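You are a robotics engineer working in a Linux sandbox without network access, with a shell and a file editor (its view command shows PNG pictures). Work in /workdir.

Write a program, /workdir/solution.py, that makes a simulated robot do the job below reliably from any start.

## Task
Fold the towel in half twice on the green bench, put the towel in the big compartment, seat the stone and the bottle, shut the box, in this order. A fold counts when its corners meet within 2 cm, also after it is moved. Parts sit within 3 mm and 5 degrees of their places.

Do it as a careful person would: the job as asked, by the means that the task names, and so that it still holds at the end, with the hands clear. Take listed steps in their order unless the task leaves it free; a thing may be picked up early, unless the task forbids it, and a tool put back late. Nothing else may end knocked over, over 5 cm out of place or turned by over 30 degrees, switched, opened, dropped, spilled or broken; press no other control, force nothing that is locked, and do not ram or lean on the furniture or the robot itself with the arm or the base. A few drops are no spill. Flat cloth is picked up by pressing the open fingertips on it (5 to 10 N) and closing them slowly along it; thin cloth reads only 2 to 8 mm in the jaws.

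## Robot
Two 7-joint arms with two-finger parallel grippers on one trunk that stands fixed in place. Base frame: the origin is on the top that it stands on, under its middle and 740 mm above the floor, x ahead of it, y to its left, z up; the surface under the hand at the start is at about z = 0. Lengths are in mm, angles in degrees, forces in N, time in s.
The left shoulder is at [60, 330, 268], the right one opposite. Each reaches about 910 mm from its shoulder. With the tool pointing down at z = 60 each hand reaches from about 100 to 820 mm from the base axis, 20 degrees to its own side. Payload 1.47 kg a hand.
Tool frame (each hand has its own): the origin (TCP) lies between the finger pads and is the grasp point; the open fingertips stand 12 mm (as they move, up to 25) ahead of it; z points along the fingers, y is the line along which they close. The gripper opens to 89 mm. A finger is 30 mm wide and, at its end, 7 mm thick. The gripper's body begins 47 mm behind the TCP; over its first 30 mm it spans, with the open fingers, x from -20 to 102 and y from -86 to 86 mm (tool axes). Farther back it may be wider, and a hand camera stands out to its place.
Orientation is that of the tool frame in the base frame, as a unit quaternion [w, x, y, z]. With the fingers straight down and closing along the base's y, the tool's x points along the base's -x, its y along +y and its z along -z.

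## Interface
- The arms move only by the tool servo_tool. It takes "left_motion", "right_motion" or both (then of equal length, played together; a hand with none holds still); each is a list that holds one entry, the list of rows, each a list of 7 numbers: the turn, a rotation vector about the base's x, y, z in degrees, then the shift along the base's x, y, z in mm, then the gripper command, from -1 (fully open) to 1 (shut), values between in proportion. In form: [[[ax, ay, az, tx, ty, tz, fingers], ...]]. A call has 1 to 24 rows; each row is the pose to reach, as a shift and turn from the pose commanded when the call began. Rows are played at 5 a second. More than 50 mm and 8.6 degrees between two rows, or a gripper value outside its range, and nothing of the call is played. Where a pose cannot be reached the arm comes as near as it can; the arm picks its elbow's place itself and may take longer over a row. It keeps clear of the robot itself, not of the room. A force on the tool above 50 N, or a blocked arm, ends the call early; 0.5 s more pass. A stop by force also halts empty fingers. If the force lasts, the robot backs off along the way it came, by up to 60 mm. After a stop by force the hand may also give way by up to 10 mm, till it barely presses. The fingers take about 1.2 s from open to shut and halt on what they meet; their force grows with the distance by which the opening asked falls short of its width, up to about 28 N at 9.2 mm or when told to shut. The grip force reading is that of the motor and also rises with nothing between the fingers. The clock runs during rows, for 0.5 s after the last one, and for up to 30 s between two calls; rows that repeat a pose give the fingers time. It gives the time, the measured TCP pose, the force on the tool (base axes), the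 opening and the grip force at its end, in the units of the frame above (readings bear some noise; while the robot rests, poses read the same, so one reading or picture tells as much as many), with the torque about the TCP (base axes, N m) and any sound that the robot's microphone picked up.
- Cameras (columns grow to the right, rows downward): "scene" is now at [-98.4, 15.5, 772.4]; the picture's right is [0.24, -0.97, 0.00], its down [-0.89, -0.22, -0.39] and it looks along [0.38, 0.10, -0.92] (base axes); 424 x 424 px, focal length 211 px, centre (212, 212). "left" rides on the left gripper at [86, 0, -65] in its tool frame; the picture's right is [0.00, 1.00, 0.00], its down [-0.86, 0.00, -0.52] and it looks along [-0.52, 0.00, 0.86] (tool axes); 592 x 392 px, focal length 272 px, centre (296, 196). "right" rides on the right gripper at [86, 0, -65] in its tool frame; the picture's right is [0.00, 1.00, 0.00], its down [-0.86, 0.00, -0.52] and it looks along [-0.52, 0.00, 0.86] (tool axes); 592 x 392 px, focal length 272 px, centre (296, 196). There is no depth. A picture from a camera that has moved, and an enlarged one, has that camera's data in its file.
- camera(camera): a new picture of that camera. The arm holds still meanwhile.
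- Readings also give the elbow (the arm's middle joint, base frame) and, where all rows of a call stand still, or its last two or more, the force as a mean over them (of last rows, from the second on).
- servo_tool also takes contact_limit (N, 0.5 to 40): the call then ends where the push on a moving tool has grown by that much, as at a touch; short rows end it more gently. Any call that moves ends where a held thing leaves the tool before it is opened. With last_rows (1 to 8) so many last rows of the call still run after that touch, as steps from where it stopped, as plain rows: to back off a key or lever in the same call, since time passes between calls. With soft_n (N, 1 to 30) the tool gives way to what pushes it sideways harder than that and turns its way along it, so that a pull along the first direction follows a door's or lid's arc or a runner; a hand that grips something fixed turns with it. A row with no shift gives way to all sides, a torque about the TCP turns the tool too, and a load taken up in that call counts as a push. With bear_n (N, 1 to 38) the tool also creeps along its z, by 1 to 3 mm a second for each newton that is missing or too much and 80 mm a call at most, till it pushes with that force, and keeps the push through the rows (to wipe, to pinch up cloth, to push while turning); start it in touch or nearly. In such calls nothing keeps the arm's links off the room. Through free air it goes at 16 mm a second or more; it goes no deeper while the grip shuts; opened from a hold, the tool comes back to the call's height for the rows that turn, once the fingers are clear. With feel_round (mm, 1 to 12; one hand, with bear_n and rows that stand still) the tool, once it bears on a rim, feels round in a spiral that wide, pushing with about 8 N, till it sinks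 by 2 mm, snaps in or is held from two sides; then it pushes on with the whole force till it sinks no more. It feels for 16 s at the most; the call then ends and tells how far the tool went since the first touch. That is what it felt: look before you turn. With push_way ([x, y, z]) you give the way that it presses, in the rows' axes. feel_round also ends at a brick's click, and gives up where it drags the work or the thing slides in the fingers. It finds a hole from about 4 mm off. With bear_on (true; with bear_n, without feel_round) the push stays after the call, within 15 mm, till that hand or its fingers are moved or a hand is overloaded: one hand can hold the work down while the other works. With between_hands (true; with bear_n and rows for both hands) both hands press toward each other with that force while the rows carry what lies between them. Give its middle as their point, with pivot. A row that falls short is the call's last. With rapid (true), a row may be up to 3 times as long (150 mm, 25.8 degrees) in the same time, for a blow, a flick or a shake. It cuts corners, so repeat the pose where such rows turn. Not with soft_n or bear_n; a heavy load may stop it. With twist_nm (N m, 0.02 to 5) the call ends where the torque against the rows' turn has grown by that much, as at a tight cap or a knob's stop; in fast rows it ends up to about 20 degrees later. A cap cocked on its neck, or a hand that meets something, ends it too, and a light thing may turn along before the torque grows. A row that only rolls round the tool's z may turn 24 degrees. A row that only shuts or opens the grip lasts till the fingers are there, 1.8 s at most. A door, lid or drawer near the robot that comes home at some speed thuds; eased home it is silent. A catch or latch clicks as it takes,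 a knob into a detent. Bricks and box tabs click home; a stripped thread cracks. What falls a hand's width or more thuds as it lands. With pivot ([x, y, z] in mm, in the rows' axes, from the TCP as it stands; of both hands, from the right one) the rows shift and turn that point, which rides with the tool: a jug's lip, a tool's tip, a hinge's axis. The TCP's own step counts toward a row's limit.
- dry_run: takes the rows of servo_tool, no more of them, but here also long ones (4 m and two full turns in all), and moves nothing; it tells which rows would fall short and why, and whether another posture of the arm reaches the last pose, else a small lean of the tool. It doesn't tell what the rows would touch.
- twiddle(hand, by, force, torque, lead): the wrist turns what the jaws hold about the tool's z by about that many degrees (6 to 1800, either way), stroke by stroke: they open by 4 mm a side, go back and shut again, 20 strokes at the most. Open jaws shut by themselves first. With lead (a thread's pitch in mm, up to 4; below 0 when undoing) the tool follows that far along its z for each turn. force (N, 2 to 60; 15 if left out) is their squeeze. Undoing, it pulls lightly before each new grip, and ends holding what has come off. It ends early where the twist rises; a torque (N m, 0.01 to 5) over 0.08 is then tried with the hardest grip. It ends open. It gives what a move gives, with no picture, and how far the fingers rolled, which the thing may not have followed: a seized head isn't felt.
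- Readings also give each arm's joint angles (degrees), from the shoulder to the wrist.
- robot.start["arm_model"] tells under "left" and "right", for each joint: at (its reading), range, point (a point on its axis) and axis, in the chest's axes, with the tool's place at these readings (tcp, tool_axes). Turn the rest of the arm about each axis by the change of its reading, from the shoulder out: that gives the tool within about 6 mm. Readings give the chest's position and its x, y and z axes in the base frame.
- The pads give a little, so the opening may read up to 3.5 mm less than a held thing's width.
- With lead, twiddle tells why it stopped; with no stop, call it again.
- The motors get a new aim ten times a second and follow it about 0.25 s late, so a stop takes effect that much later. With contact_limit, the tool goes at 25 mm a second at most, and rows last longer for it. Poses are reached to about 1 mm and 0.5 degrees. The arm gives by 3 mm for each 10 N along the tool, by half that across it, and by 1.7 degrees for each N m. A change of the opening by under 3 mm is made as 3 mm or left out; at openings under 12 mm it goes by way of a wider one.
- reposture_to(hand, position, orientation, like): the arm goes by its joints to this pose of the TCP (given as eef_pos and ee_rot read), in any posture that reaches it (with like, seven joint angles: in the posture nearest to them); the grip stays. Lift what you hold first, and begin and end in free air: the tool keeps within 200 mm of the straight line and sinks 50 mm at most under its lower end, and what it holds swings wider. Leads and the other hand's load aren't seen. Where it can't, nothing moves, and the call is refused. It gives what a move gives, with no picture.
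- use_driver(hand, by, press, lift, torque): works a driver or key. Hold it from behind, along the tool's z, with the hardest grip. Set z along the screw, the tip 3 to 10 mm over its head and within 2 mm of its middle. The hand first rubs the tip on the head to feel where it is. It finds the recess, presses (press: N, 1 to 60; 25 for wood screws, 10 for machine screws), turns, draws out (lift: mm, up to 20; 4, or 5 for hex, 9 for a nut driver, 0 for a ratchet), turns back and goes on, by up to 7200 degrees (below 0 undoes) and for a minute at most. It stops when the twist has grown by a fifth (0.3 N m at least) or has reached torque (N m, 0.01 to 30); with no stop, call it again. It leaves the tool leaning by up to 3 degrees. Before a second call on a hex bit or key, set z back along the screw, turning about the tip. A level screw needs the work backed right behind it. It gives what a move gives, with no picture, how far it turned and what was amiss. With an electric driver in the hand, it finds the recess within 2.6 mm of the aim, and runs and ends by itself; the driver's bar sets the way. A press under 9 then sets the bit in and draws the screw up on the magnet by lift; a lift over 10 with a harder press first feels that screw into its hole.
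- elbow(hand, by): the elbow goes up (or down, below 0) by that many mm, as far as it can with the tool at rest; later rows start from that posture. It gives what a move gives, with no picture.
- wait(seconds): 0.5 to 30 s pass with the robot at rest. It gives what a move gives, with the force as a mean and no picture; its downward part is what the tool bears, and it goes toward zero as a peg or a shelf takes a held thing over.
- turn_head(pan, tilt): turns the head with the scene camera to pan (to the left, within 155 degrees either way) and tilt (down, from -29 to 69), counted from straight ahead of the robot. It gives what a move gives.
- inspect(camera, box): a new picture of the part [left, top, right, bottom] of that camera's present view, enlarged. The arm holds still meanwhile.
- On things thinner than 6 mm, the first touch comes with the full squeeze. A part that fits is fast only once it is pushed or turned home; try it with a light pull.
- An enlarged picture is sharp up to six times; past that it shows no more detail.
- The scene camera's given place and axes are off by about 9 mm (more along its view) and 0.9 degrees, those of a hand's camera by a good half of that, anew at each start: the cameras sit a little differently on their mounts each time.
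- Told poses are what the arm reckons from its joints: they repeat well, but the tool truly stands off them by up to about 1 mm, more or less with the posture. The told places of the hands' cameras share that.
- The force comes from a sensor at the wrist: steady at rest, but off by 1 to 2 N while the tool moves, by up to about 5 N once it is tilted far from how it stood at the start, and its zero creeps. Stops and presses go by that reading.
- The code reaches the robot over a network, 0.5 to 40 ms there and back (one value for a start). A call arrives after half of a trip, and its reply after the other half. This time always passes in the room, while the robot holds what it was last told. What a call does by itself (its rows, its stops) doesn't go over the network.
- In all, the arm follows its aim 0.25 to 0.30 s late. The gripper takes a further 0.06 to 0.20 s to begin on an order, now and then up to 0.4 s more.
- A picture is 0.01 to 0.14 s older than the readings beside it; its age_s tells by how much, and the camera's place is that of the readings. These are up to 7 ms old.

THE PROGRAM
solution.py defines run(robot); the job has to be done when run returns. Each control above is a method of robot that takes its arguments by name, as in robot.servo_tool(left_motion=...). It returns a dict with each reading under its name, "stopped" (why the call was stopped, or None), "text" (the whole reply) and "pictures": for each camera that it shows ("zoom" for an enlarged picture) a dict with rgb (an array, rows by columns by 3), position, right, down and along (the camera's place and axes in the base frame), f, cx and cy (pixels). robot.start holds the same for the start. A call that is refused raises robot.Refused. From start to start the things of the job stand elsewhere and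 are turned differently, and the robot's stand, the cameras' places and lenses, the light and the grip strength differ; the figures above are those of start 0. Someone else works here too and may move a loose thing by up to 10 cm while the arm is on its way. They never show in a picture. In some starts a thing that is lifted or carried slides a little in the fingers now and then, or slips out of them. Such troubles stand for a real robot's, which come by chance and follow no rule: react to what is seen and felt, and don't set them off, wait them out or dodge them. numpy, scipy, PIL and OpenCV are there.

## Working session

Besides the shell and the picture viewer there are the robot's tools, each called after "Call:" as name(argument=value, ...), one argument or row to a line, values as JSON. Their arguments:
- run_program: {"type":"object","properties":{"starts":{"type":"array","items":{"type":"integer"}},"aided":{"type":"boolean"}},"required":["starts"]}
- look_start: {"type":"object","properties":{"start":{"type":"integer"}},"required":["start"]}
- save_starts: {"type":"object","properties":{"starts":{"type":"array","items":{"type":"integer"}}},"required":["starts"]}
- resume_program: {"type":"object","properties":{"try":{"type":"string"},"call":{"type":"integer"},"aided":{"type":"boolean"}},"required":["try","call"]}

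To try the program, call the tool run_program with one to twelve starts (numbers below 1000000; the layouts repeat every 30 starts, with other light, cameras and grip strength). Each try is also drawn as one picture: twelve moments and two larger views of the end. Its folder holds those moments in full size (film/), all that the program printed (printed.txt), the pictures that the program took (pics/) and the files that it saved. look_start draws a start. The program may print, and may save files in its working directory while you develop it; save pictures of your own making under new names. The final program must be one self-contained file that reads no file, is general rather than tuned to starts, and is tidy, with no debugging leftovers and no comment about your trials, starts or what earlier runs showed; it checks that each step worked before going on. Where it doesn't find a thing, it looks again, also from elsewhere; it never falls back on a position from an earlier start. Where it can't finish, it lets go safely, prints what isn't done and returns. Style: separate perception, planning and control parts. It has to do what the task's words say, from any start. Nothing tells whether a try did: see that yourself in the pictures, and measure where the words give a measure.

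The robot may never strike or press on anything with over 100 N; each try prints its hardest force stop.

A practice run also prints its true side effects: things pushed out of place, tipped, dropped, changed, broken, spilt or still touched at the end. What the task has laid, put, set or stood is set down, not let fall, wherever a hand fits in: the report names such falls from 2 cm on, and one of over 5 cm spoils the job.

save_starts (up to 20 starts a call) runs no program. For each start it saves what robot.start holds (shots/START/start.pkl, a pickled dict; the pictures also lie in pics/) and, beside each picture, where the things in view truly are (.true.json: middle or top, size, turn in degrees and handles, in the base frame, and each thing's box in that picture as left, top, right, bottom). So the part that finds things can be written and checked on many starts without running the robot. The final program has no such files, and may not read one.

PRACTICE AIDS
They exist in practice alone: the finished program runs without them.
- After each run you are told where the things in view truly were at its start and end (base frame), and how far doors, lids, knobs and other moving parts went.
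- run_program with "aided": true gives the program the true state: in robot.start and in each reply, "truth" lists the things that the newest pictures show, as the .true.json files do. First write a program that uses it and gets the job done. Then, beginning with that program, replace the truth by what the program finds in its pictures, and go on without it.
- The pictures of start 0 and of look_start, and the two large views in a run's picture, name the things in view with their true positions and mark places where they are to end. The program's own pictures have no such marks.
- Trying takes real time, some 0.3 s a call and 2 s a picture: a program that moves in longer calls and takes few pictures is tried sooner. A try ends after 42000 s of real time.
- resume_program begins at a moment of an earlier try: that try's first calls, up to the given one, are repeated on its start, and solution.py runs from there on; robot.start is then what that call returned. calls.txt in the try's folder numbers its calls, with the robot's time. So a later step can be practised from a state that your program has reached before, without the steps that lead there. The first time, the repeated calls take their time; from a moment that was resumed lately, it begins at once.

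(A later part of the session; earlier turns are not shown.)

View /workdir/dev/m.png

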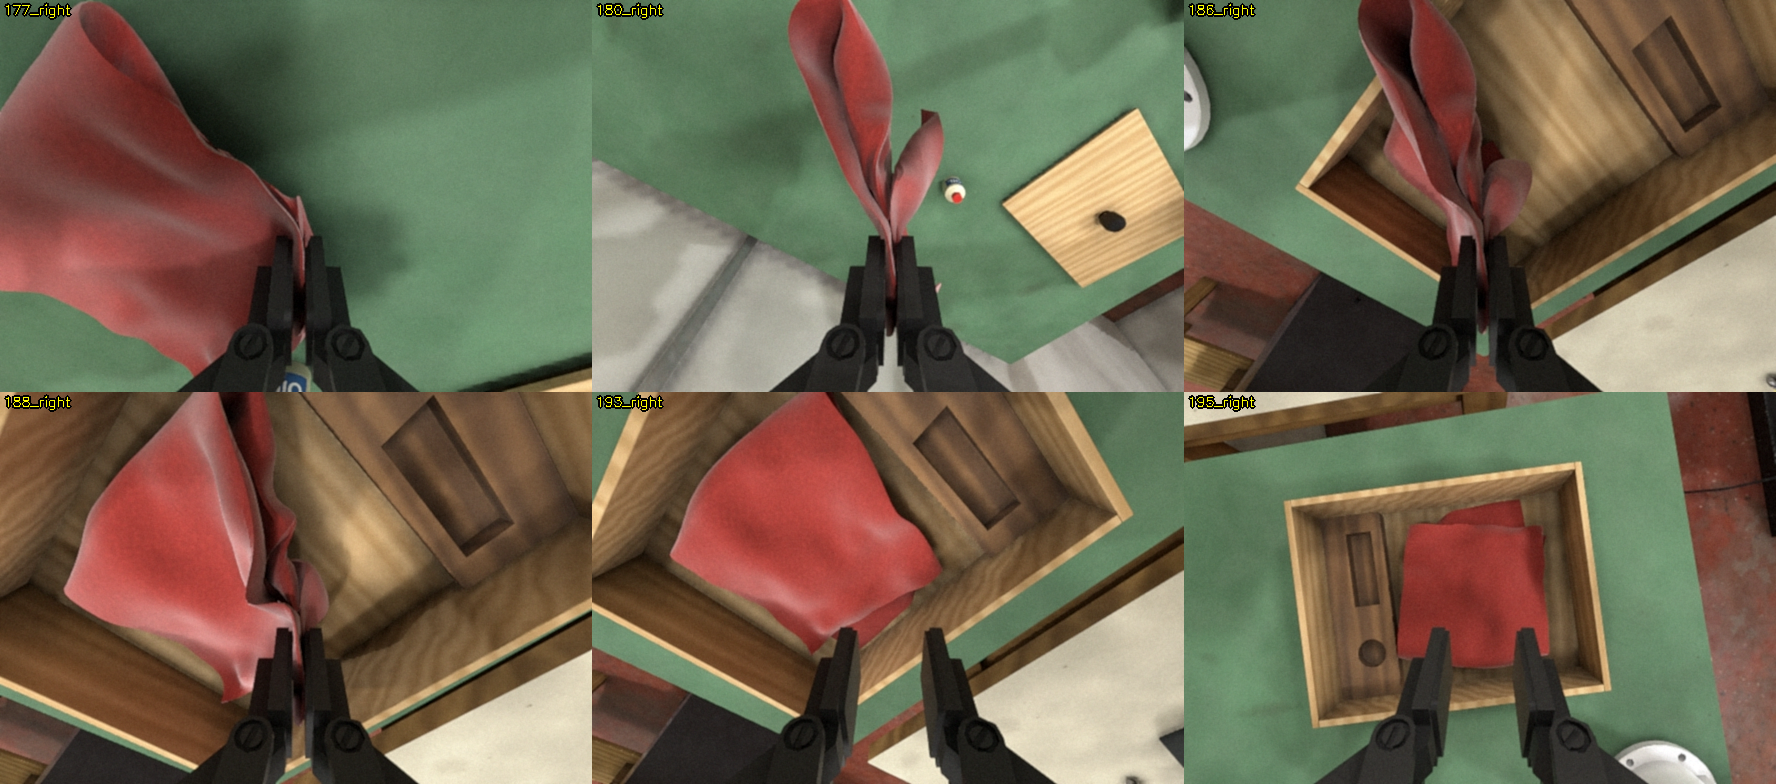

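```bash
cd /workdir; cat > dev/bite.py <<'EOF'
from xl2 import *
def trial(robot,w,inset,roll,force,n,across=False,rollend=None):
    x=X(robot,19); x.room.things.pop('dropper bottle'); h='right'
    v=x.look(h); K=x.towel()
    b=unit([-0.085,-1]); u=unit([-1,0.085]); d=unit(b+u); A=K.mean(0)[:2]
    g=A+d*inset; c=-1; yaw=heading(d)-90*c
    pinch2(x,{h:x.pinch_pose(g,yaw,0,w,roll*c)},w=w,n=n,force=force); x.look(h); K=x.towel(); 
    rel=lambda K:print(np.c_[(K[:,:2]-x.pose(h).point[:2])@np.c_[d,left_of(d)],K[:,2]-x.pose(h).point[2]+25].round().tolist())
    rel(K)
    def T(s,z,roll=0):
        ax=tool_axes(yaw,0,roll*c); return Pose(at_height(g+d*s,float(z))-25*ax[:,2],ax)
    x.play({h:[T(*p) for p in poly([(0,5),(25,80),(90,220)],25)]}); x.look(h); K=x.towel(); rel(K); x.say('hang',[h])
    x.play({h:[T(*p) for p in poly([(90,220),(190,170),(130,125),(70,65),(40,8)],20)]}); x.look(h); 
    x.grip({h:30}); x.shift(h,UP*100,step=25); x.look(h); K=x.towel(); print((K-K.mean(0)).round().tolist())
EOF
cat > solution.py <<'EOF'
import sys; sys.path.insert(0,'/workdir/dev')
from bite import *
def run(robot): trial(robot,80,54,0,10,5)
EOF
```

```text
(no output)
```

Call:
resume_program(
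  try="028_start19",
  call=135,
  aided=true,
)

```text
start 19: the program ran to its end; ended at 211 s after 13 calls; force stops 0; side effects: none; picture: runs/032_start19/film.png
truly, at the start (base frame, mm): towel middle [291.0, -171.0, 14.0], its own corners [[273.0, -173.0, 1.0], [237.0, -217.0, 13.0], [243.0, -240.0, 10.0], [372.0, -79.0, 1.0]], 30% lying open; green bench top [314.0, -164.0, 0.0], turned -87.0 degrees; cleaning kit box middle [255.0, -574.0, 31.0], turned -89.0 degrees; oilstone middle [37.0, 219.0, 13.0], turned 171.0 degrees; dropper bottle middle [377.0, -21.0, 23.0], turned -50.0 degrees; kit box lid middle [258.0, 199.0, 20.0], turned 176.0 degrees
truly, at the end (base frame, mm): towel middle [331.0, -154.0, 13.0], its own corners [[353.0, -108.0, 1.0], [339.0, -147.0, 1.0], [375.0, -110.0, 8.0], [382.0, -120.0, 1.0]], 21% lying open; green bench top [314.0, -164.0, 0.0], turned -87.0 degrees; big compartment top [224.0, -575.0, 6.0], turned -89.0 degrees; cleaning kit box middle [255.0, -574.0, 31.0], turned -89.0 degrees; oilstone middle [37.0, 219.0, 13.0], turned 171.0 degrees; dropper bottle middle [377.0, -21.0, 23.0], turned -50.0 degrees; kit box lid middle [258.0, 199.0, 20.0], turned 176.0 degrees
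   towel  [[410.0, -74.0, 1.0], [422.0, -85.0, 1.0], [420.0, -87.0, 27.0], [424.0, -89.0, 12.0]] open 0.25 top 27.0 {}
[pinch2] t199.2 real 45 l:[244.1 592.4 260.2] F[ 0.2 -0.3  0.1] w55.4 g0.1 r:[ 380.9 -116.6   29. ] F[ 0.8  0.4 10.5] w6.5 g20.9 []
[up] t200.2 real 55 l:[244.1 592.4 260.2] F[ 0.1 -0.2  0.2] w55.4 g0.0 r:[ 379.3 -117.7   29.7] F[1.3 0.3 4.1] w6.5 g21.1 []
   towel  [[378.0, -99.0, 1.0], [393.0, -107.0, 1.0], [397.0, -102.0, 2.0], [395.0, -109.0, 1.0]] open 0.17 top 46.0 {}
[[-11.0, -15.0, -4.0], [-17.0, 1.0, -4.0], [-24.0, -1.0, -3.0], [-18.0, 3.0, -4.0]]
   towel  [[293.0, -158.0, 193.0], [303.0, -170.0, 182.0], [318.0, -163.0, 206.0], [317.0, -171.0, 199.0]] open 0.12 top 250.0 {}
[[-5.0, -24.0, -22.0], [-4.0, -9.0, -32.0], [-20.0, -4.0, -8.0], [-15.0, 1.0, -16.0]]
[hang] t202.8 real 81 r:[ 305.1 -179.4  239.5] F[-0.2  0.2 -0.6] w6.5 g20.4 []
   towel  [[353.0, -108.0, 1.0], [339.0, -147.0, 1.0], [375.0, -110.0, 8.0], [382.0, -120.0, 1.0]] open 0.21 top 45.0 {}
[[-9.0, 13.0, -2.0], [-23.0, -26.0, -2.0], [13.0, 11.0, 5.0], [20.0, 1.0, -2.0]]
```

```bash
cd /workdir; bash dev/last.sh 4 4 444x294
```

```text
runs/032_start19
```

View /workdir/dev/m.png

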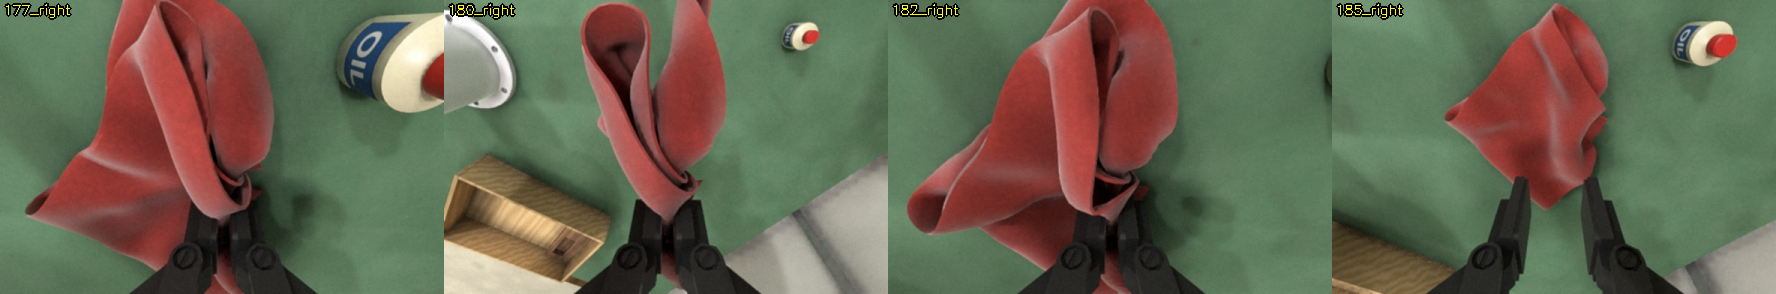

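```bash
cd /workdir; tail -12 runs/023_start19/printed.txt; tail -8 runs/023_start19/calls.txt; cat runs/025_start19/printed.txt | cut -c1-220; python3 dev/mont.py 3 592x392 $(ls runs/023_start19/pics/*.png | tail -3)
```

```text
   towel  [[456.0, -352.0, 1.0], [461.0, -345.0, 11.0], [453.0, -350.0, 10.0], [477.0, -141.0, 6.0]] open 0.32 top 31.0 {}
[open] t169.1 real 88 l:[244.4 592.1 260. ] F[ 0.  -0.3 -0.1] w0.0 g17.5 r:[ 399.7 -311.4   30.7] F[ 0.1 -0.2  0.1] w55.4 g0.0 []
[[ -5.8 -55.   -6. ]
 [ -0.8 -48.    4. ]
 [ -8.8 -53.    3. ]
 [ 15.2 156.   -1. ]]
[wipe] t170.8 real 95 l:[244.4 592.1 260. ] F[ 0.2 -0.1  0. ] w0.0 g17.3 r:[ 395.7 -363.1   24.5] F[0.1 1.2 2.6] w55.4 g1.3 []
   towel  [[455.0, -367.0, 1.0], [461.0, -360.0, 9.0], [450.0, -367.0, 5.0], [471.0, -157.0, 9.0]] open 0.32 top 27.0 {}
[[ -4.2 -54.2  -5. ]
 [  1.8 -47.2   3. ]
 [ -9.2 -54.2  -1. ]
 [ 11.8 155.8   3. ]]
119 167.3 s camera
120 169.1 s servo_tool
121 169.1 s camera
122 170.8 s servo_tool
123 170.8 s camera
124 172.0 s servo_tool
125 172.0 s camera
126 172.1 s inspect
   towel  [[454.0, -370.0, 1.0], [456.0, -363.0, 14.0], [479.0, -62.0, 15.0], [483.0, -73.0, 9.0]] open 0.51 top 16.0 {}
[pinch2] t158.8 real 56 l:[490.8 320.5 180.2] F[ 0.1  0.  -0.1] w0.0 g17.4 r:[419.7 -71.8  25.9] F[-0.8  0.4  7.3] w4.0 g8.8 []
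[up] t159.8 real 63 l:[490.8 320.5 180.2] F[ 0.1 -0.1 -0.1] w0.0 g18.6 r:[418.7 -73.3  26.2] F[0.4 0.4 2.7] w3.2 g6.9 []
   towel  [[457.0, -353.0, 1.0], [459.0, -346.0, 14.0], [439.0, -58.0, 35.0], [453.0, -61.0, 19.0]] open 0.47 top 39.0 {}
free 273.9747458735843
   towel  [[457.0, -353.0, 1.0], [459.0, -346.0, 14.0], [456.0, -252.0, 120.0], [448.0, -229.0, 109.0]] open 0.29 top 120.0 {}
[mid] t162.4 real 80 l:[490.8 320.5 180.2] F[ 0.  -0.3 -0.1] w0.0 g17.4 r:[ 404.7 -241.7  118.5] F[-0.2 -0.5 -0.9] w2.9 g5.8 []
   towel  [[458.0, -353.0, 1.0], [460.0, -346.0, 14.0], [451.0, -332.0, 33.0], [433.0, -321.0, 30.0]] open 0.27 top 40.0 {}
[over] t164.2 real 92 l:[490.7 320.5 180.2] F[-0.1 -0.1 -0.3] w0.0 g17.7 r:[ 399.7 -326.5   25.6] F[-0.3  0.6  4. ] w2.9 g5.7 []
   towel  [[456.0, -353.0, 1.0], [460.0, -345.0, 12.0], [447.0, -348.0, 22.0], [437.0, -318.0, 27.0]] open 0.27 top 50.0 {}
[open] t165.8 real 101 l:[490.8 320.5 180.2] F[ 0.2 -0.4 -0.2] w0.0 g17.7 r:[ 399.1 -312.7   34.7] F[ 0.3 -0.5  0.5] w31.7 g0.0 []
[[  6.  -12.  -14.5]
 [ 10.   -4.   -3.5]
 [ -3.   -7.    6.5]
 [-13.   23.   11.5]]
   towel  [[456.0, -353.0, 1.0], [461.0, -345.0, 12.0], [445.0, -355.0, 9.0], [445.0, -331.0, 12.0]] open 0.27 top 52.0 {}
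[[ 4.2 -7.  -7.5]
 [ 9.2  1.   3.5]
 [-6.8 -9.   0.5]
 [-6.8 15.   3.5]]
   towel  [[458.0, -356.0, 1.0], [463.0, -348.0, 10.0], [448.0, -357.0, 1.0], [448.0, -335.0, 8.0]] open 0.27 top 28.0 {}
[wiped] t174.5 real 135 l:[490.8 320.5 180.2] F[ 0.  -0.1 -0.2] w0.0 g17.9 r:[ 400.  -303.2   26.3] F[0.1 0.4 0.7] w61.9 g0.3 []
   towel  [[458.0, -356.0, 1.0], [463.0, -348.0, 10.0], [448.0, -358.0, 1.0], [448.0, -335.0, 7.0]] open 0.27 top 28.0 {}
[[ 3.8 -6.8 -3.8]
 [ 8.8  1.2  5.2]
 [-6.2 -8.8 -3.8]
 [-6.2 14.2  2.2]]
```

View /workdir/dev/m.png

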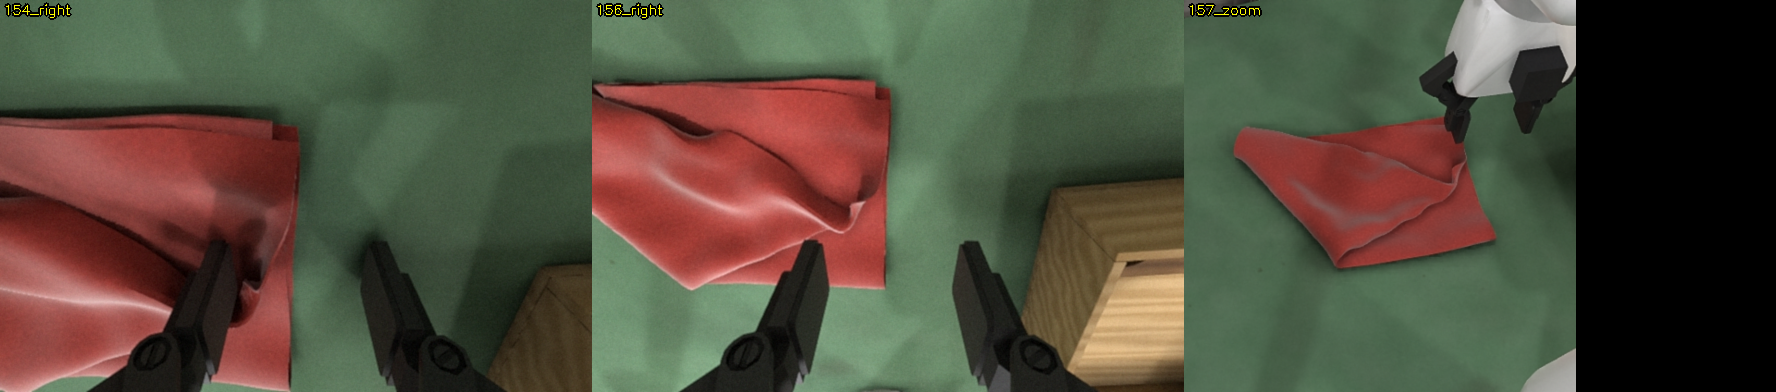

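```bash
cd /workdir; python3 - <<'EOF'
import json,glob,collections
names=collections.Counter()
for f in glob.glob('shots/*/pics/*.true.json'):
    for t in json.load(open(f))['things']: names[t['name']]+=1
print(names)
EOF
cat >> dev/truth.py <<'EOF'
def which(robot):
    b=[t for t in robot.start['truth'] if t['name']=='green bench'][0]
    return min(range(20),key=lambda s:norm(np.subtract(things_of(s)['green bench']['top'],b['top'])))
EOF
cat > solution.py <<'EOF'
import sys; sys.path.insert(0,'/workdir/dev')
from xl2 import *
from truth import *
def run(robot):
    s=which(robot); x=X(robot,s); print('layout',s, time.time())
    log=[]
    def shot(tag,cam,box=None):
        r=robot.inspect(camera=cam,box=box) if box else robot.camera(camera=cam)
        log.append(dict(tag=tag,cam=cam,pic=r['pictures']['zoom' if box else cam],truth=r.get('truth'),reply={k:v for k,v in r.items() if k not in('pictures','truth')},tool={h:(x.pose(h).point,x.pose(h).axes,x.width(h)) for h in HANDS}))
    def above(h,xy,z,pitch,yaw):
        A=tool_axes(yaw,pitch); cam=A@[86,0,-65]; al=A@[-.518,0,.855]
        p=at_height(xy,0.)-al*(z/-al[2])-cam; q=upright_posture(h,Pose(p,A))
        if joint_slack(q)>3 and posture_gap(h,q,x.room,x.joints(other(h)))>20:
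            x.go(h,q); return True
    for h in HANDS: x.standby(h)
    T=rect_of(dict(top=things_of(s)['towel']['centre'],yaw=0,size=(200,200)))
    for pan in (50,-50,0):
        x.reply=robot.turn_head(pan=pan,tilt=60); shot('scene','scene')
    v=View('scene',log[-1]['pic'],np.zeros(6)); c=v.project(at_height(T.centre,0.)); shot('towel','scene',[int(c[0]-50),int(c[1]-50),int(c[0]+50),int(c[1]+50)])
    B=x.room.things['cleaning kit box']; hb='left' if B.centre[1]>0 else 'right'
    for h,name in ((hb,'cleaning kit box'),(other(hb),'kit box lid')):
        C=x.room.things[name].centre; az=heading(C-SHOULDER[h][:2])
        for yaw,z,pitch in ((40,330,10),(110,260,25),(180,380,20),(250,260,0),(320,330,20)):
            if above(h,C,z,pitch,az+yaw): shot(name,h)
        for name in ('oilstone','dropper bottle'):
            if name in x.room.things:
                C=x.room.things[name].centre; az=heading(C-SHOULDER[h][:2])
                if ('left' if C[1]>0 else 'right')==h:
                    for yaw in (100,180,260):
                        if above(h,C,190,0,az+yaw): shot(name,h)
        az=heading(T.centre-SHOULDER[h][:2])
        if any(above(h,T.centre,330,20,az+y) for y in (180,120,240)):
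            for w in (89,60,30,0):
                x.grip({h:w}); shot('fingers',h)
            x.grip({h:89})
        x.standby(h)
    pickle.dump(log,open(f'/workdir/dev/data/cal{s}.pkl','wb')); print(time.time())
    print({t['name']:t for l in log for t in l['truth'] if t['name']!='towel'})
EOF
mkdir -p dev/data
```

```text
Counter({'towel': 60, 'green bench': 60, 'cleaning kit box': 60, 'oilstone': 60, 'kit box lid': 60, 'dropper bottle': 54, 'big compartment': 51})
```

Call:
run_program(
  starts=[0,3,13],
  aided=true,
)

```text
start 0: the program ran to its end; ended at 93 s after 68 calls; force stops 0; side effects: none; picture: runs/033_start0/film.png
truly, at the start (base frame, mm): towel middle [200.0, 112.0, 16.0], its own corners [[180.0, 106.0, 1.0], [164.0, 37.0, 12.0], [151.0, 84.0, 24.0], [236.0, 231.0, 1.0]], 26% lying open; green bench top [274.0, 112.0, 0.0], turned -90.0 degrees; big compartment top [255.0, -162.0, 6.0], turned -37.0 degrees; cleaning kit box middle [273.0, -138.0, 31.0], turned -37.0 degrees; oilstone middle [38.0, 120.0, 13.0], turned 157.0 degrees; dropper bottle middle [71.0, 542.0, 23.0], turned 163.0 degrees; kit box lid middle [284.0, 424.0, 20.0], turned -29.0 degrees
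truly, at the end (base frame, mm): towel middle [200.0, 112.0, 16.0], its own corners [[180.0, 106.0, 1.0], [164.0, 37.0, 12.0], [151.0, 84.0, 24.0], [236.0, 231.0, 1.0]], 26% lying open; green bench top [274.0, 112.0, 0.0], turned -90.0 degrees; big compartment top [255.0, -162.0, 6.0], turned -37.0 degrees; cleaning kit box middle [273.0, -138.0, 31.0], turned -37.0 degrees; oilstone middle [38.0, 120.0, 13.0], turned 157.0 degrees; kit box lid middle [284.0, 424.0, 20.0], turned -29.0 degrees; red plug middle [93.0, -855.0, 7.0], turned 0.0 degrees
layout 0 1799014006.265783
1799014089.36202
{'green bench': {'name': 'green bench', 'top': [274.0, 112.0, 0.0], 'size': [1190.0, 690.0], 'yaw': -90.0}, 'big compartment': {'name': 'big compartment', 'top': [255.0, -162.0, 6.0], 'size': [188.0, 188.0], 'yaw': -37.0}, 'cleaning kit box': {'name': 'cleaning kit box', 'centre': [273.0, -138.0, 31.0], 'size': [202.0, 264.0, 62.0], 'yaw': -37.0, 'tilt': 0, 'foot_top_z': [0.0, 62.0]}, 'oilstone': {'name': 'oilstone', 'centre': [38.0, 120.0, 13.0], 'size': [75.0, 25.0, 25.0], 'yaw': 157.0, 'tilt': 0, 'foot_top_z': [0.0, 25.0]}, 'dropper bottle': {'name': 'dropper bottle', 'centre': [71.0, 542.0, 23.0], 'size': [28.0, 28.0, 45.0], 'yaw': 163.0, 'tilt': 0, 'foot_top_z': [0.0, 45.0]}, 'kit box lid': {'name': 'kit box lid', 'centre': [284.0, 424.0, 20.0], 'size': [202.0, 264.0, 39.0], 'yaw': -29.0, 'tilt': 0, 'foot_top_z': [0.0, 39.0]}}

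start 3: the program ran to its end; ended at 77 s after 56 calls; force stops 0; side effects: none; picture: runs/033_start3/film.png
truly, at the start (base frame, mm): towel middle [317.0, -187.0, 16.0], its own corners [[339.0, -185.0, 1.0], [356.0, -121.0, 7.0], [337.0, -122.0, 7.0], [261.0, -284.0, 1.0]], 29% lying open; green bench top [196.0, -212.0, 0.0], turned 95.0 degrees; big compartment top [252.0, 51.0, 6.0], turned -15.0 degrees; cleaning kit box middle [260.0, 81.0, 31.0], turned -15.0 degrees; oilstone middle [355.0, -324.0, 13.0], turned -89.0 degrees; dropper bottle middle [453.0, -502.0, 23.0], turned -139.0 degrees; kit box lid middle [170.0, -620.0, 20.0], turned -135.0 degrees
truly, at the end (base frame, mm): towel middle [317.0, -187.0, 16.0], its own corners [[339.0, -185.0, 1.0], [356.0, -121.0, 7.0], [337.0, -122.0, 7.0], [261.0, -284.0, 1.0]], 29% lying open; green bench top [196.0, -212.0, 0.0], turned 95.0 degrees; big compartment top [252.0, 51.0, 6.0], turned -15.0 degrees; cleaning kit box middle [260.0, 81.0, 31.0], turned -15.0 degrees; oilstone middle [355.0, -324.0, 13.0], turned -89.0 degrees; dropper bottle middle [453.0, -502.0, 23.0], turned -139.0 degrees; kit box lid middle [170.0, -620.0, 20.0], turned -135.0 degrees
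layout 3 1799014006.7116797
1799014077.117704
{'green bench': {'name': 'green bench', 'top': [196.0, -212.0, 0.0], 'size': [1190.0, 690.0], 'yaw': 95.0}, 'big compartment': {'name': 'big compartment', 'top': [252.0, 51.0, 6.0], 'size': [188.0, 188.0], 'yaw': -15.0}, 'cleaning kit box': {'name': 'cleaning kit box', 'centre': [260.0, 81.0, 31.0], 'size': [202.0, 264.0, 62.0], 'yaw': -15.0, 'tilt': 0, 'foot_top_z': [0.0, 62.0]}, 'oilstone': {'name': 'oilstone', 'centre': [355.0, -324.0, 13.0], 'size': [75.0, 25.0, 25.0], 'yaw': -89.0, 'tilt': 0, 'foot_top_z': [0.0, 25.0]}, 'dropper bottle': {'name': 'dropper bottle', 'centre': [453.0, -502.0, 23.0], 'size': [28.0, 28.0, 45.0], 'yaw': -139.0, 'tilt': 0, 'foot_top_z': [0.0, 45.0]}, 'kit box lid': {'name': 'kit box lid', 'centre': [170.0, -620.0, 20.0], 'size': [202.0, 264.0, 39.0], 'yaw': -135.0, 'tilt': 0, 'foot_top_z': [0.0, 39.0]}}

start 13: the program ran to its end; ended at 90 s after 69 calls; force stops 0; side effects: none; picture: runs/033_start13/film.png
truly, at the start (base frame, mm): towel middle [204.0, -130.0, 17.0], its own corners [[186.0, -134.0, 1.0], [167.0, -165.0, 19.0], [150.0, -185.0, 16.0], [255.0, -27.0, 1.0]], 26% lying open; green bench top [280.0, -114.0, 0.0], turned -89.0 degrees; big compartment top [269.0, -403.0, 6.0], turned -25.0 degrees; cleaning kit box middle [282.0, -375.0, 31.0], turned -25.0 degrees; oilstone middle [319.0, 101.0, 13.0], turned -16.0 degrees; dropper bottle middle [62.0, 117.0, 23.0], turned 156.0 degrees; kit box lid middle [274.0, 273.0, 20.0], turned -79.0 degrees
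truly, at the end (base frame, mm): towel middle [204.0, -130.0, 17.0], its own corners [[186.0, -134.0, 1.0], [167.0, -165.0, 19.0], [150.0, -185.0, 16.0], [255.0, -27.0, 1.0]], 26% lying open; green bench top [280.0, -114.0, 0.0], turned -89.0 degrees; big compartment top [269.0, -403.0, 6.0], turned -25.0 degrees; cleaning kit box middle [282.0, -375.0, 31.0], turned -25.0 degrees; oilstone middle [319.0, 101.0, 13.0], turned -16.0 degrees; dropper bottle middle [62.0, 117.0, 23.0], turned 156.0 degrees; kit box lid middle [274.0, 273.0, 20.0], turned -79.0 degrees
layout 13 1799014006.2674391
1799014088.2347102
{'green bench': {'name': 'green bench', 'top': [280.0, -114.0, 0.0], 'size': [1190.0, 690.0], 'yaw': -89.0}, 'big compartment': {'name': 'big compartment', 'top': [269.0, -403.0, 6.0], 'size': [188.0, 188.0], 'yaw': -25.0}, 'cleaning kit box': {'name': 'cleaning kit box', 'centre': [282.0, -375.0, 31.0], 'size': [202.0, 264.0, 62.0], 'yaw': -25.0, 'tilt': 0, 'foot_top_z': [0.0, 62.0]}, 'oilstone': {'name': 'oilstone', 'centre': [319.0, 101.0, 13.0], 'size': [75.0, 25.0, 25.0], 'yaw': -16.0, 'tilt': 0, 'foot_top_z': [0.0, 25.0]}, 'dropper bottle': {'name': 'dropper bottle', 'centre': [62.0, 117.0, 23.0], 'size': [28.0, 28.0, 45.0], 'yaw': 156.0, 'tilt': 0, 'foot_top_z': [0.0, 45.0]}, 'kit box lid': {'name': 'kit box lid', 'centre': [274.0, 273.0, 20.0], 'size': [202.0, 264.0, 39.0], 'yaw': -79.0, 'tilt': 0, 'foot_top_z': [0.0, 39.0]}}
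```

```bash
cd /workdir; python3 - <<'EOF'
import pickle,cv2,numpy as np
L=[]
for s in (0,3,13):
    log=pickle.load(open(f'dev/data/cal{s}.pkl','rb')); print(s,[(i,l['tag'][:5],l['cam'][0]) for i,l in enumerate(log)])
log=pickle.load(open(f'dev/data/cal13.pkl','rb'))
f=[l for l in log if l['tag']=='fingers'][:4]
ims=[cv2.resize(l['pic']['rgb'][222:392,130:462],None,fx=2.6,fy=2.6,interpolation=cv2.INTER_CUBIC) for l in f]
ims=[(255*(i/255.)**0.6).astype(np.uint8) for i in ims]
cv2.imwrite('dev/m.png',np.vstack([np.hstack(ims[:2]),np.hstack(ims[2:])])[...,::-1])
print({k:v for k,v in f[0]['pic'].items() if k!='rgb'})
EOF
```

```text
0 [(0, 'scene', 's'), (1, 'scene', 's'), (2, 'scene', 's'), (3, 'towel', 's'), (4, 'clean', 'r'), (5, 'clean', 'r'), (6, 'clean', 'r'), (7, 'clean', 'r'), (8, 'clean', 'r'), (9, 'finge', 'r'), (10, 'finge', 'r'), (11, 'finge', 'r'), (12, 'finge', 'r'), (13, 'kit b', 'l'), (14, 'kit b', 'l'), (15, 'kit b', 'l'), (16, 'kit b', 'l'), (17, 'kit b', 'l'), (18, 'oilst', 'l'), (19, 'oilst', 'l'), (20, 'dropp', 'l'), (21, 'dropp', 'l'), (22, 'dropp', 'l'), (23, 'finge', 'l'), (24, 'finge', 'l'), (25, 'finge', 'l'), (26, 'finge', 'l')]
3 [(0, 'scene', 's'), (1, 'scene', 's'), (2, 'scene', 's'), (3, 'towel', 's'), (4, 'clean', 'l'), (5, 'clean', 'l'), (6, 'clean', 'l'), (7, 'clean', 'l'), (8, 'clean', 'l'), (9, 'finge', 'l'), (10, 'finge', 'l'), (11, 'finge', 'l'), (12, 'finge', 'l'), (13, 'kit b', 'r'), (14, 'kit b', 'r'), (15, 'kit b', 'r'), (16, 'kit b', 'r'), (17, 'kit b', 'r'), (18, 'oilst', 'r'), (19, 'oilst', 'r'), (20, 'oilst', 'r'), (21, 'dropp', 'r'), (22, 'dropp', 'r'), (23, 'dropp', 'r')]
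13 [(0, 'scene', 's'), (1, 'scene', 's'), (2, 'scene', 's'), (3, 'towel', 's'), (4, 'clean', 'r'), (5, 'clean', 'r'), (6, 'clean', 'r'), (7, 'clean', 'r'), (8, 'clean', 'r'), (9, 'finge', 'r'), (10, 'finge', 'r'), (11, 'finge', 'r'), (12, 'finge', 'r'), (13, 'kit b', 'l'), (14, 'kit b', 'l'), (15, 'kit b', 'l'), (16, 'kit b', 'l'), (17, 'kit b', 'l'), (18, 'oilst', 'l'), (19, 'oilst', 'l'), (20, 'oilst', 'l'), (21, 'dropp', 'l'), (22, 'dropp', 'l'), (23, 'dropp', 'l'), (24, 'finge', 'l'), (25, 'finge', 'l'), (26, 'finge', 'l'), (27, 'finge', 'l')]
{'position': array([242.5, -77.5, 330.6]), 'right': array([ 0.8118, -0.5838,  0.0019]), 'down': array([-0.5736, -0.797 ,  0.1896]), 'along': array([-0.1092, -0.155 , -0.9819]), 'f': 271.7, 'cx': 296.0, 'cy': 196.0, 'age_s': 0.016}
```

View /workdir/dev/m.png

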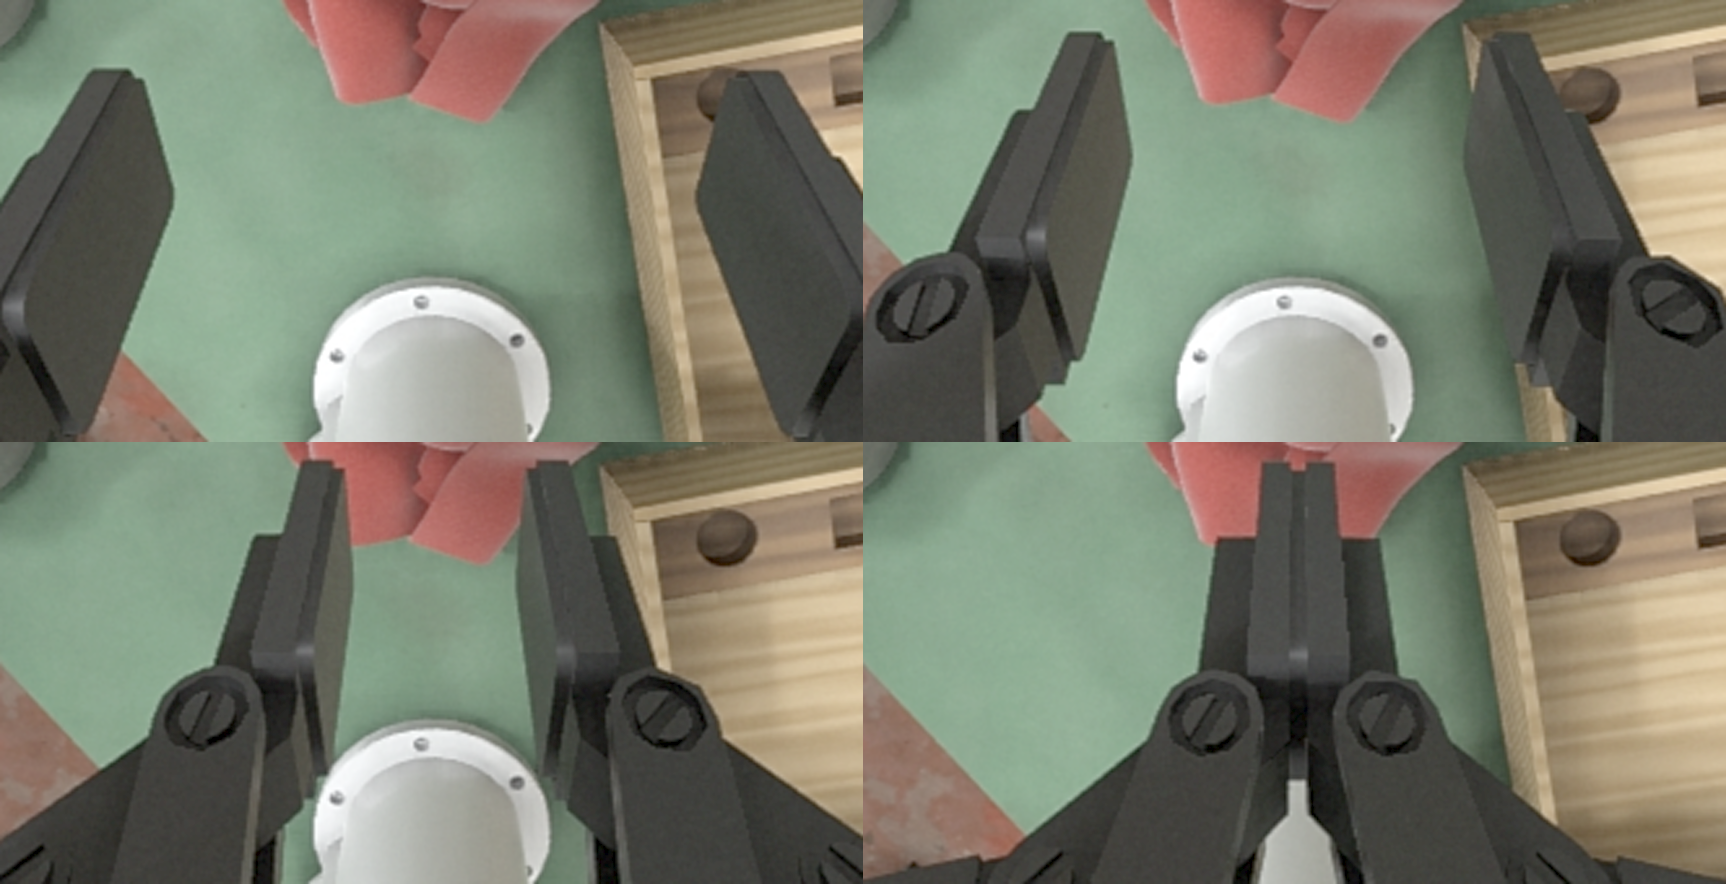

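```bash
cd /workdir; python3 - <<'EOF'
import re
s=open('src/e_arm.py').read()
old=s[s.index('def tip_length'):s.index('def gripper_points')]
s=s.replace(old,''); s=s.replace('FULL_OPENING = 89.0\n','')
open('src/e_arm.py','w').write(s)
h=open('src/a_head.py').read()
h=h.replace('''@dataclass
class Pose:''','''def tip_length(opening):
    """How far the fingertips stand ahead of the tool's origin; the fingers swing on links of 55 mm."""
    return np.sqrt(55.0 ** 2 - (opening / 2 - 9.0) ** 2) - 30.0


@dataclass
class Pose:''').replace('UP = np.array([0.0, 0.0, 1.0])\n','UP = np.array([0.0, 0.0, 1.0])\nFULL_OPENING = 89.0\n')
open('src/a_head.py','w').write(h)
EOF
cat > src/c_edges.py <<'EOF'


# ======================================================================================
# Perception: fitting known shapes to edges
# ======================================================================================

def pieces(starts, ends, length):
    """Cuts the lines from `starts` to `ends` into short pieces, each given by its two ends."""
    cut = []
    for start, end in zip(np.asarray(starts, float), np.asarray(ends, float)):
        points = np.linspace(start, end, int(np.ceil(norm(end - start) / length + 1e-6)) + 1)
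        cut.append(np.stack([points[:-1], points[1:]], 1))
    return np.concatenate(cut)


def find_edges(view, image, pixels, reach):
    """Across each piece in the picture, the nearby place where `image` rises most steeply towards its left."""
    normals = -left_of(unit(pixels[:, 1] - pixels[:, 0]))
    steps = np.arange(-reach - 2, reach + 2.1, 0.5)
    spots = np.linspace(pixels[:, 0], pixels[:, 1], 5)[1:-1]
    profiles = view.sample(image, spots[:, :, None] + steps[:, None] * normals[:, None], np.nan).mean(0)
    rises = np.nan_to_num(ndimage.gaussian_filter1d(profiles, 1.6, axis=1, order=1))
    rises = norm(rises) if rises.ndim == 3 else rises
    peaks = (rises[:, 1:-1] > rises[:, :-2]) & (rises[:, 1:-1] >= rises[:, 2:]) & (np.abs(steps[1:-1]) <= reach)
    best = (peaks * rises[:, 1:-1] * np.exp(-0.5 * (steps[1:-1] / reach) ** 2)).argmax(1)
    before, rise, after = (rises[np.arange(len(best)), best + offset] for offset in range(3))
    shifts = steps[best + 1] + 0.25 * ((after - before) / np.maximum(2 * rise - before - after, 1e-6)).clip(-1, 1)
    return spots[1] + shifts[:, None] * normals, normals, 4.0 * rise * peaks[np.arange(len(best)), best]
EOF
python3 dev/build.py; cat > dev/calib.py <<'EOF'
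import sys; sys.path.insert(0,'/workdir/dev')
from lib import *
from truth import *
import pickle
np.set_printoptions(precision=2,suppress=True,linewidth=200)
def cuboid(size): return np.array(list(itertools.product((-.5,.5),(-.5,.5),(0,1))))*size
def hull_pieces(view,verts,place,L=8):
    px=view.project(place(verts)); i=cv2.convexHull(px.astype(np.float32),returnPoints=False,clockwise=False)[:,0]
    return pieces(verts[i],verts[np.roll(i,-1)],L)
def placer(p,scale=1): return lambda v:(v*scale)@turn(2,p[2]).T+[p[0],p[1],0]
G0=np.array([15.5,7,12.5,-11,12.5,-1.3,-14.5,0,0.])
def finger(g,w):
    x1,y1,x2,z2,y2,zp,xp,y0,z0=g
    L=[((x1,2.5,0),(x1,5.5,0),2),((x1,y1,-2),(x1,y1,-11),4),((x2,9.5,z2),(x2,11.5,z2),1),((x2,y2,-14),(x2,y2,-28),6)]
    if w>25: L+=[((-11,0,zp),(11,0,zp),8),((xp,0,-34),(xp,0,-6),10)]
    P=np.concatenate([np.stack([np.linspace(a,b,n+1)[:-1],np.linspace(a,b,n+1)[1:]],1) for a,b,n in L])+[0,w/2+y0,tip_length(w)+z0]
    return np.concatenate([P,P[:,::-1]*[1,-1,1]])
SZ={'cleaning kit box':(202,264,62.),'kit box lid':(202,264,11.5),'oilstone':(75,25,25.)}
names=list(SZ)
obs=[];cams={};objs={}
for s in (0,3,13):
    for l in pickle.load(open(f'/workdir/dev/data/cal{s}.pkl','rb')):
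        if l['cam']=='scene' or (l['tag'] not in SZ and l['tag']!='fingers'): continue
        v=View(l['cam'],l['pic'],np.zeros(6)); cams.setdefault((s,l['cam']),len(cams))
        o=dict(v=v,c=cams[s,l['cam']],tag=l['tag'],s=s,tool=Pose(*l['tool'][l['cam']][:2]),w=l['tool'][l['cam']][2])
        if l['tag'] in SZ: o['o']=objs.setdefault((s,l['tag']),len(objs))
        obs.append(o)
T=np.array([[*things_of(s)[n]['centre'][:2],things_of(s)[n]['yaw']] for s,n in objs])
def unpack(x): a=6*len(cams); b=a+3*len(objs); return x[:a].reshape(-1,6),x[a:b].reshape(-1,3),x[b:b+9],x[b+9:].reshape(3,3)
def pix(o,x):
    M,O,g,S=unpack(x); o['v'].correct(M[o['c']])
    if o['tag']=='fingers': return o['v'].project(o['tool'].outward(finger(g,o['w'])))
    return o['v'].project(placer(O[o['o']],S[names.index(o['tag'])]/SZ[o['tag']])(o['P']))
if __name__=='__main__':
    x0=np.r_[np.zeros(6*len(cams)),T.ravel(),G0,np.array(list(SZ.values())).ravel()]; x=x0.copy()
    sig=np.r_[np.tile([4,4,4,.5,.5,.5],len(cams)),np.tile([5,5,3],len(objs)),np.full(8,3.),1,np.full(9,1.)]
    for reach in (12,10,6,3,2):
        for o in obs:
            M,O,g,S=unpack(x); v=o['v']; v.correct(M[o['c']])
            if o['tag']!='fingers': o['P']=hull_pieces(v,cuboid(SZ[o['tag']]),placer(O[o['o']]),12 if o['tag']!='oilstone' else 6)
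            img=v.rgb.max(-1) if o['tag']=='fingers' else v.rgb[...,1]-v.rgb[...,0]
            o['m'],o['n'],r=find_edges(v,img,pix(o,x),reach); o['ok']=r>10
        res=lambda x:[((pix(o,x).mean(1)-o['m'])*o['n']).sum(-1)[o['ok']] for o in obs]
        x=least_squares(lambda x:np.r_[np.concatenate(res(x)),(x-x0)/sig*0.3],x,loss='cauchy',f_scale=reach/5,max_nfev=12,x_scale=sig).x
        print(reach,np.array([np.median(np.abs(r)) for r in res(x)]))
    M,O,g,S=unpack(x); print(cams);print(M);print(O-T);print(g);print(S)
    pickle.dump((cams,M,objs,O,g,S),open('/workdir/dev/data/calfit.pkl','wb'))
    print([ (o['tool'].inward(o['v'].told.point),o['v'].focal) for o in obs[::12]])
EOF
time python3 dev/calib.py
```

```text
12 [ 0.35  0.42  0.44  0.22  0.19  1.29  2.08  2.07 13.44  0.24  0.16  0.15  0.23  0.15  0.24  0.22  0.96  0.43  1.07  2.56  0.36  1.07  0.49  0.52  0.78  2.1   1.66  2.    2.36  0.29  0.21  0.28  0.27
  0.13  0.33  0.44  0.1   0.25  0.32  0.36  0.28  0.1   0.37  0.49  0.19  0.21  0.21  0.29  0.1   0.11  0.09  0.48  0.26  0.41  0.81  0.52  0.43  1.44]
10 [0.12 0.15 0.25 0.14 0.09 0.11 0.25 0.31 0.63 0.12 0.16 0.17 0.14 0.12 0.1  0.17 0.32 0.29 0.52 0.61 0.18 0.27 0.27 0.22 0.2  0.29 0.22 0.32 0.71 0.08 0.1  0.1  0.13 0.08 0.1  0.12 0.14 0.14 0.34
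 0.14 0.18 0.13 0.17 0.15 0.3  0.65 0.12 0.17 0.11 0.07 0.09 0.28 0.1  0.22 0.13 0.18 0.22 0.59]
6 [0.13 0.15 0.24 0.14 0.08 0.08 0.2  0.27 0.52 0.11 0.15 0.17 0.14 0.11 0.09 0.16 0.39 0.37 0.41 0.46 0.16 0.28 0.27 0.23 0.18 0.28 0.2  0.35 0.61 0.08 0.1  0.09 0.12 0.08 0.1  0.11 0.13 0.15 0.33
 0.13 0.16 0.13 0.15 0.16 0.22 0.58 0.12 0.16 0.11 0.07 0.08 0.28 0.09 0.22 0.13 0.15 0.13 0.5 ]
3 [0.13 0.13 0.22 0.13 0.08 0.1  0.25 0.23 0.29 0.12 0.15 0.16 0.14 0.12 0.09 0.16 0.46 0.27 0.32 0.26 0.14 0.27 0.26 0.21 0.16 0.26 0.15 0.35 0.35 0.07 0.09 0.1  0.12 0.08 0.1  0.12 0.12 0.14 0.36
 0.11 0.17 0.13 0.13 0.19 0.18 0.32 0.11 0.16 0.1  0.07 0.07 0.26 0.1  0.22 0.11 0.19 0.1  0.24]
2 [0.13 0.11 0.21 0.12 0.08 0.1  0.29 0.2  0.22 0.11 0.16 0.15 0.13 0.12 0.09 0.14 0.52 0.26 0.3  0.18 0.14 0.28 0.24 0.21 0.15 0.22 0.13 0.35 0.26 0.08 0.07 0.09 0.1  0.07 0.09 0.11 0.11 0.1  0.36
 0.1  0.17 0.13 0.13 0.21 0.16 0.23 0.09 0.18 0.09 0.07 0.06 0.23 0.12 0.22 0.1  0.19 0.11 0.15]
{(0, 'right'): 0, (0, 'left'): 1, (3, 'left'): 2, (3, 'right'): 3, (13, 'right'): 4, (13, 'left'): 5}
[[ 4.75 -4.8   1.33  0.22 -0.12 -0.28]
 [ 2.56 -1.89  2.69  0.08  0.34  0.52]
 [ 1.21 -2.95 -0.44 -0.34  0.29 -0.12]
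 [-4.13 -5.48 -1.97 -0.19 -0.63  0.54]
 [-0.45  1.21 -6.44  0.23 -0.24 -0.01]
 [ 0.46  0.86  1.5  -0.07 -0.42 -0.8 ]]
[[ 0.49  0.77  0.19]
 [ 0.34  0.28 -0.08]
 [-0.    0.3  -0.54]
 [-0.16  0.59 -0.17]
 [-0.41  0.28  0.16]
 [-0.74 -0.26 -0.23]
 [-0.07 -0.06  0.21]
 [ 0.24  0.07  0.36]
 [ 0.16 -0.38  0.17]]
[ 18.51   5.91  10.72  -8.82  12.71   2.85 -13.36   0.02  -5.12]
[[203.32 265.55  62.03]
 [203.43 265.79  10.8 ]
 [ 75.32  24.91  24.75]]
[(array([ 86.22,   0.77, -65.32]), 271.7), (array([ 86.96,  -0.82, -63.27]), 271.7), (array([ 86.94,  -0.67, -63.46]), 271.7), (array([ 86.31,   0.65, -65.21]), 271.7), (array([ 86.58,  -0.62, -63.33]), 271.7)]
real	0m21.629s
user	0m24.:00s
sys	0m0.363s
```

```bash
cd /workdir; python3 - <<'EOF'
import sys; sys.path.insert(0,'dev')
from lib import *
import pickle
np.set_printoptions(precision=2,suppress=True,linewidth=200)
def tool(r,h):
    w,x,y,z=r[h+'_ee_rot']; return Pose(np.array(r[h+'_eef_pos']),Rotation.from_quat([x,y,z,w]).as_matrix())
log=pickle.load(open('dev/data/cal13.pkl','rb'))
print(log[5]['reply'])
for l in log[4::2]:
    v=View('a',l['pic'],np.zeros(6)); t=Pose(*l['tool'][l['cam']][:2]); print(l['tag'][:6],l['cam'],t.inward(v.told.point),Rotation.from_matrix(t.axes.T@v.told.axes).as_euler('ZYX',degrees=True),l['tool'][l['cam']][2])
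for s in (0,3,13):
    r=pickle.load(open(f'shots/{s}/start.pkl','rb'))
    for h in HANDS: v=View(h,r['pictures'][h],np.zeros(6)); print(s,h,tool(r,h).inward(v.told.point),v.focal)
EOF
```

```text
{'stopped': None, 'text': 'taken', 'taken': ''}
cleani right [ 86.15   0.42 -65.29] [ 89.9    0.06 -31.08] 88.8
cleani right [ 86.22   0.9  -65.46] [ 89.99  -0.05 -31.14] 88.8
cleani right [ 86.39   0.31 -65.47] [ 89.87  -0.06 -31.  ] 88.8
finger right [ 86.26   0.39 -65.07] [ 89.98   0.   -31.07] 60.1
finger right [ 86.26   0.39 -65.07] [ 89.98   0.   -31.07] 0.0
kit bo left [ 86.77  -0.86 -63.33] [ 89.91   0.02 -31.11] 88.8
kit bo left [ 86.88  -0.81 -63.46] [ 89.92  -0.09 -31.18] 88.8
oilsto left [ 86.84  -0.93 -63.37] [ 89.91   0.   -31.08] 88.8
oilsto left [ 86.84  -0.72 -63.88] [ 89.97  -0.06 -31.15] 88.8
droppe left [ 86.84  -0.82 -63.55] [ 89.95   0.08 -31.1 ] 88.8
finger left [ 86.88  -0.81 -63.31] [ 89.89  -0.09 -31.17] 88.8
finger left [ 86.88  -0.81 -63.31] [ 89.89  -0.09 -31.17] 30.0
0 left [ 86.8  -1.  -63.3] 271.7
0 right [ 86.3    0.73 -65.1 ] 271.7
3 left [ 86.7   -0.93 -63.3 ] 271.7
3 right [ 86.1    0.76 -65.1 ] 271.7
13 left [ 86.5  -0.6 -63.4] 271.7
13 right [ 86.2   0.5 -65.3] 271.7
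```

```bash
cd /workdir; cat > dev/calib2.py <<'EOF'
from calib import *
gamma=float(sys.argv[1])
x0=np.r_[np.zeros(6*len(cams)),T.ravel(),G0,np.array(list(SZ.values())).ravel()]; x=x0.copy()
sig=np.r_[np.tile([4,4,4,.5,.5,.5],len(cams)),np.tile([5,5,3],len(objs)),np.full(8,3.),1,np.full(9,1.)]
use=[o for o in obs if o['tag']!='fingers']
for reach in (12,8,4,2):
    for o in use:
        M,O,g,S=unpack(x); v=o['v']; v.correct(M[o['c']])
        o['P']=hull_pieces(v,cuboid(SZ[o['tag']]),placer(O[o['o']]),12 if o['tag']!='oilstone' else 6)
        lin=255*(v.rgb/255)**gamma
        o['m'],o['n'],r=find_edges(v,lin[...,1]-lin[...,0],pix(o,x),reach); o['ok']=r>6
    res=lambda x:[((pix(o,x).mean(1)-o['m'])*o['n']).sum(-1)[o['ok']] for o in use]
    x=least_squares(lambda x:np.r_[np.concatenate(res(x)),(x-x0)/sig*0.3],x,loss='cauchy',f_scale=reach/5,max_nfev=12,x_scale=sig).x
print(np.median(np.abs(np.concatenate(res(x)))))
M,O,g,S=unpack(x); print(M);print(S)
pickle.dump(x,open('/workdir/dev/data/x.pkl','wb'))
ims=[]
for o in [o for o in obs if o['tag']=='fingers' and o['s']==3]:
    v=o['v']; im=cv2.resize((255*(v.rgb/255.)**0.6).astype(np.uint8)[222:392,130:300],None,fx=3,fy=3,interpolation=cv2.INTER_CUBIC)
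    for a,b in (pix(o,x)+0.5-[130,222])*3-0.5: cv2.line(im,tuple((a*16).astype(int)),tuple((b*16).astype(int)),(255,255,0),1,cv2.LINE_AA,4)
    ims.append(im)
cv2.imwrite('/workdir/dev/m.png',np.hstack(ims)[...,::-1])
EOF
cd dev; python3 calib2.py 1; python3 calib2.py 2.2
```

```text
0.10710974704476864
[[ 5.6  -5.3   0.05  0.1  -0.26  0.02]
 [ 2.86 -2.22  3.52  0.03  0.29  0.87]
 [ 1.29 -1.38 -1.81 -0.09  0.28 -0.12]
 [-4.12 -5.51 -1.3  -0.19 -0.63  0.55]
 [ 0.43  1.98 -7.99  0.34 -0.38  0.78]
 [ 0.03  0.83  2.09 -0.07 -0.36 -0.64]]
[[203.91 266.29  62.66]
 [203.13 265.33  10.59]
 [ 75.21  24.87  24.55]]
0.09980217186049786
[[ 5.36 -5.09  2.84  0.16 -0.23 -0.04]
 [ 2.67 -2.29  4.97  0.    0.32  0.64]
 [ 1.2  -1.57  0.61 -0.1   0.29 -0.09]
 [-4.2  -5.44  0.64 -0.19 -0.61  0.48]
 [ 0.36  2.08 -5.08  0.38 -0.37  0.81]
 [ 0.22  0.81  4.12 -0.08 -0.39 -0.72]]
[[201.47 263.56  61.52]
 [200.76 262.65  10.39]
 [ 74.18  24.15  24.18]]
```

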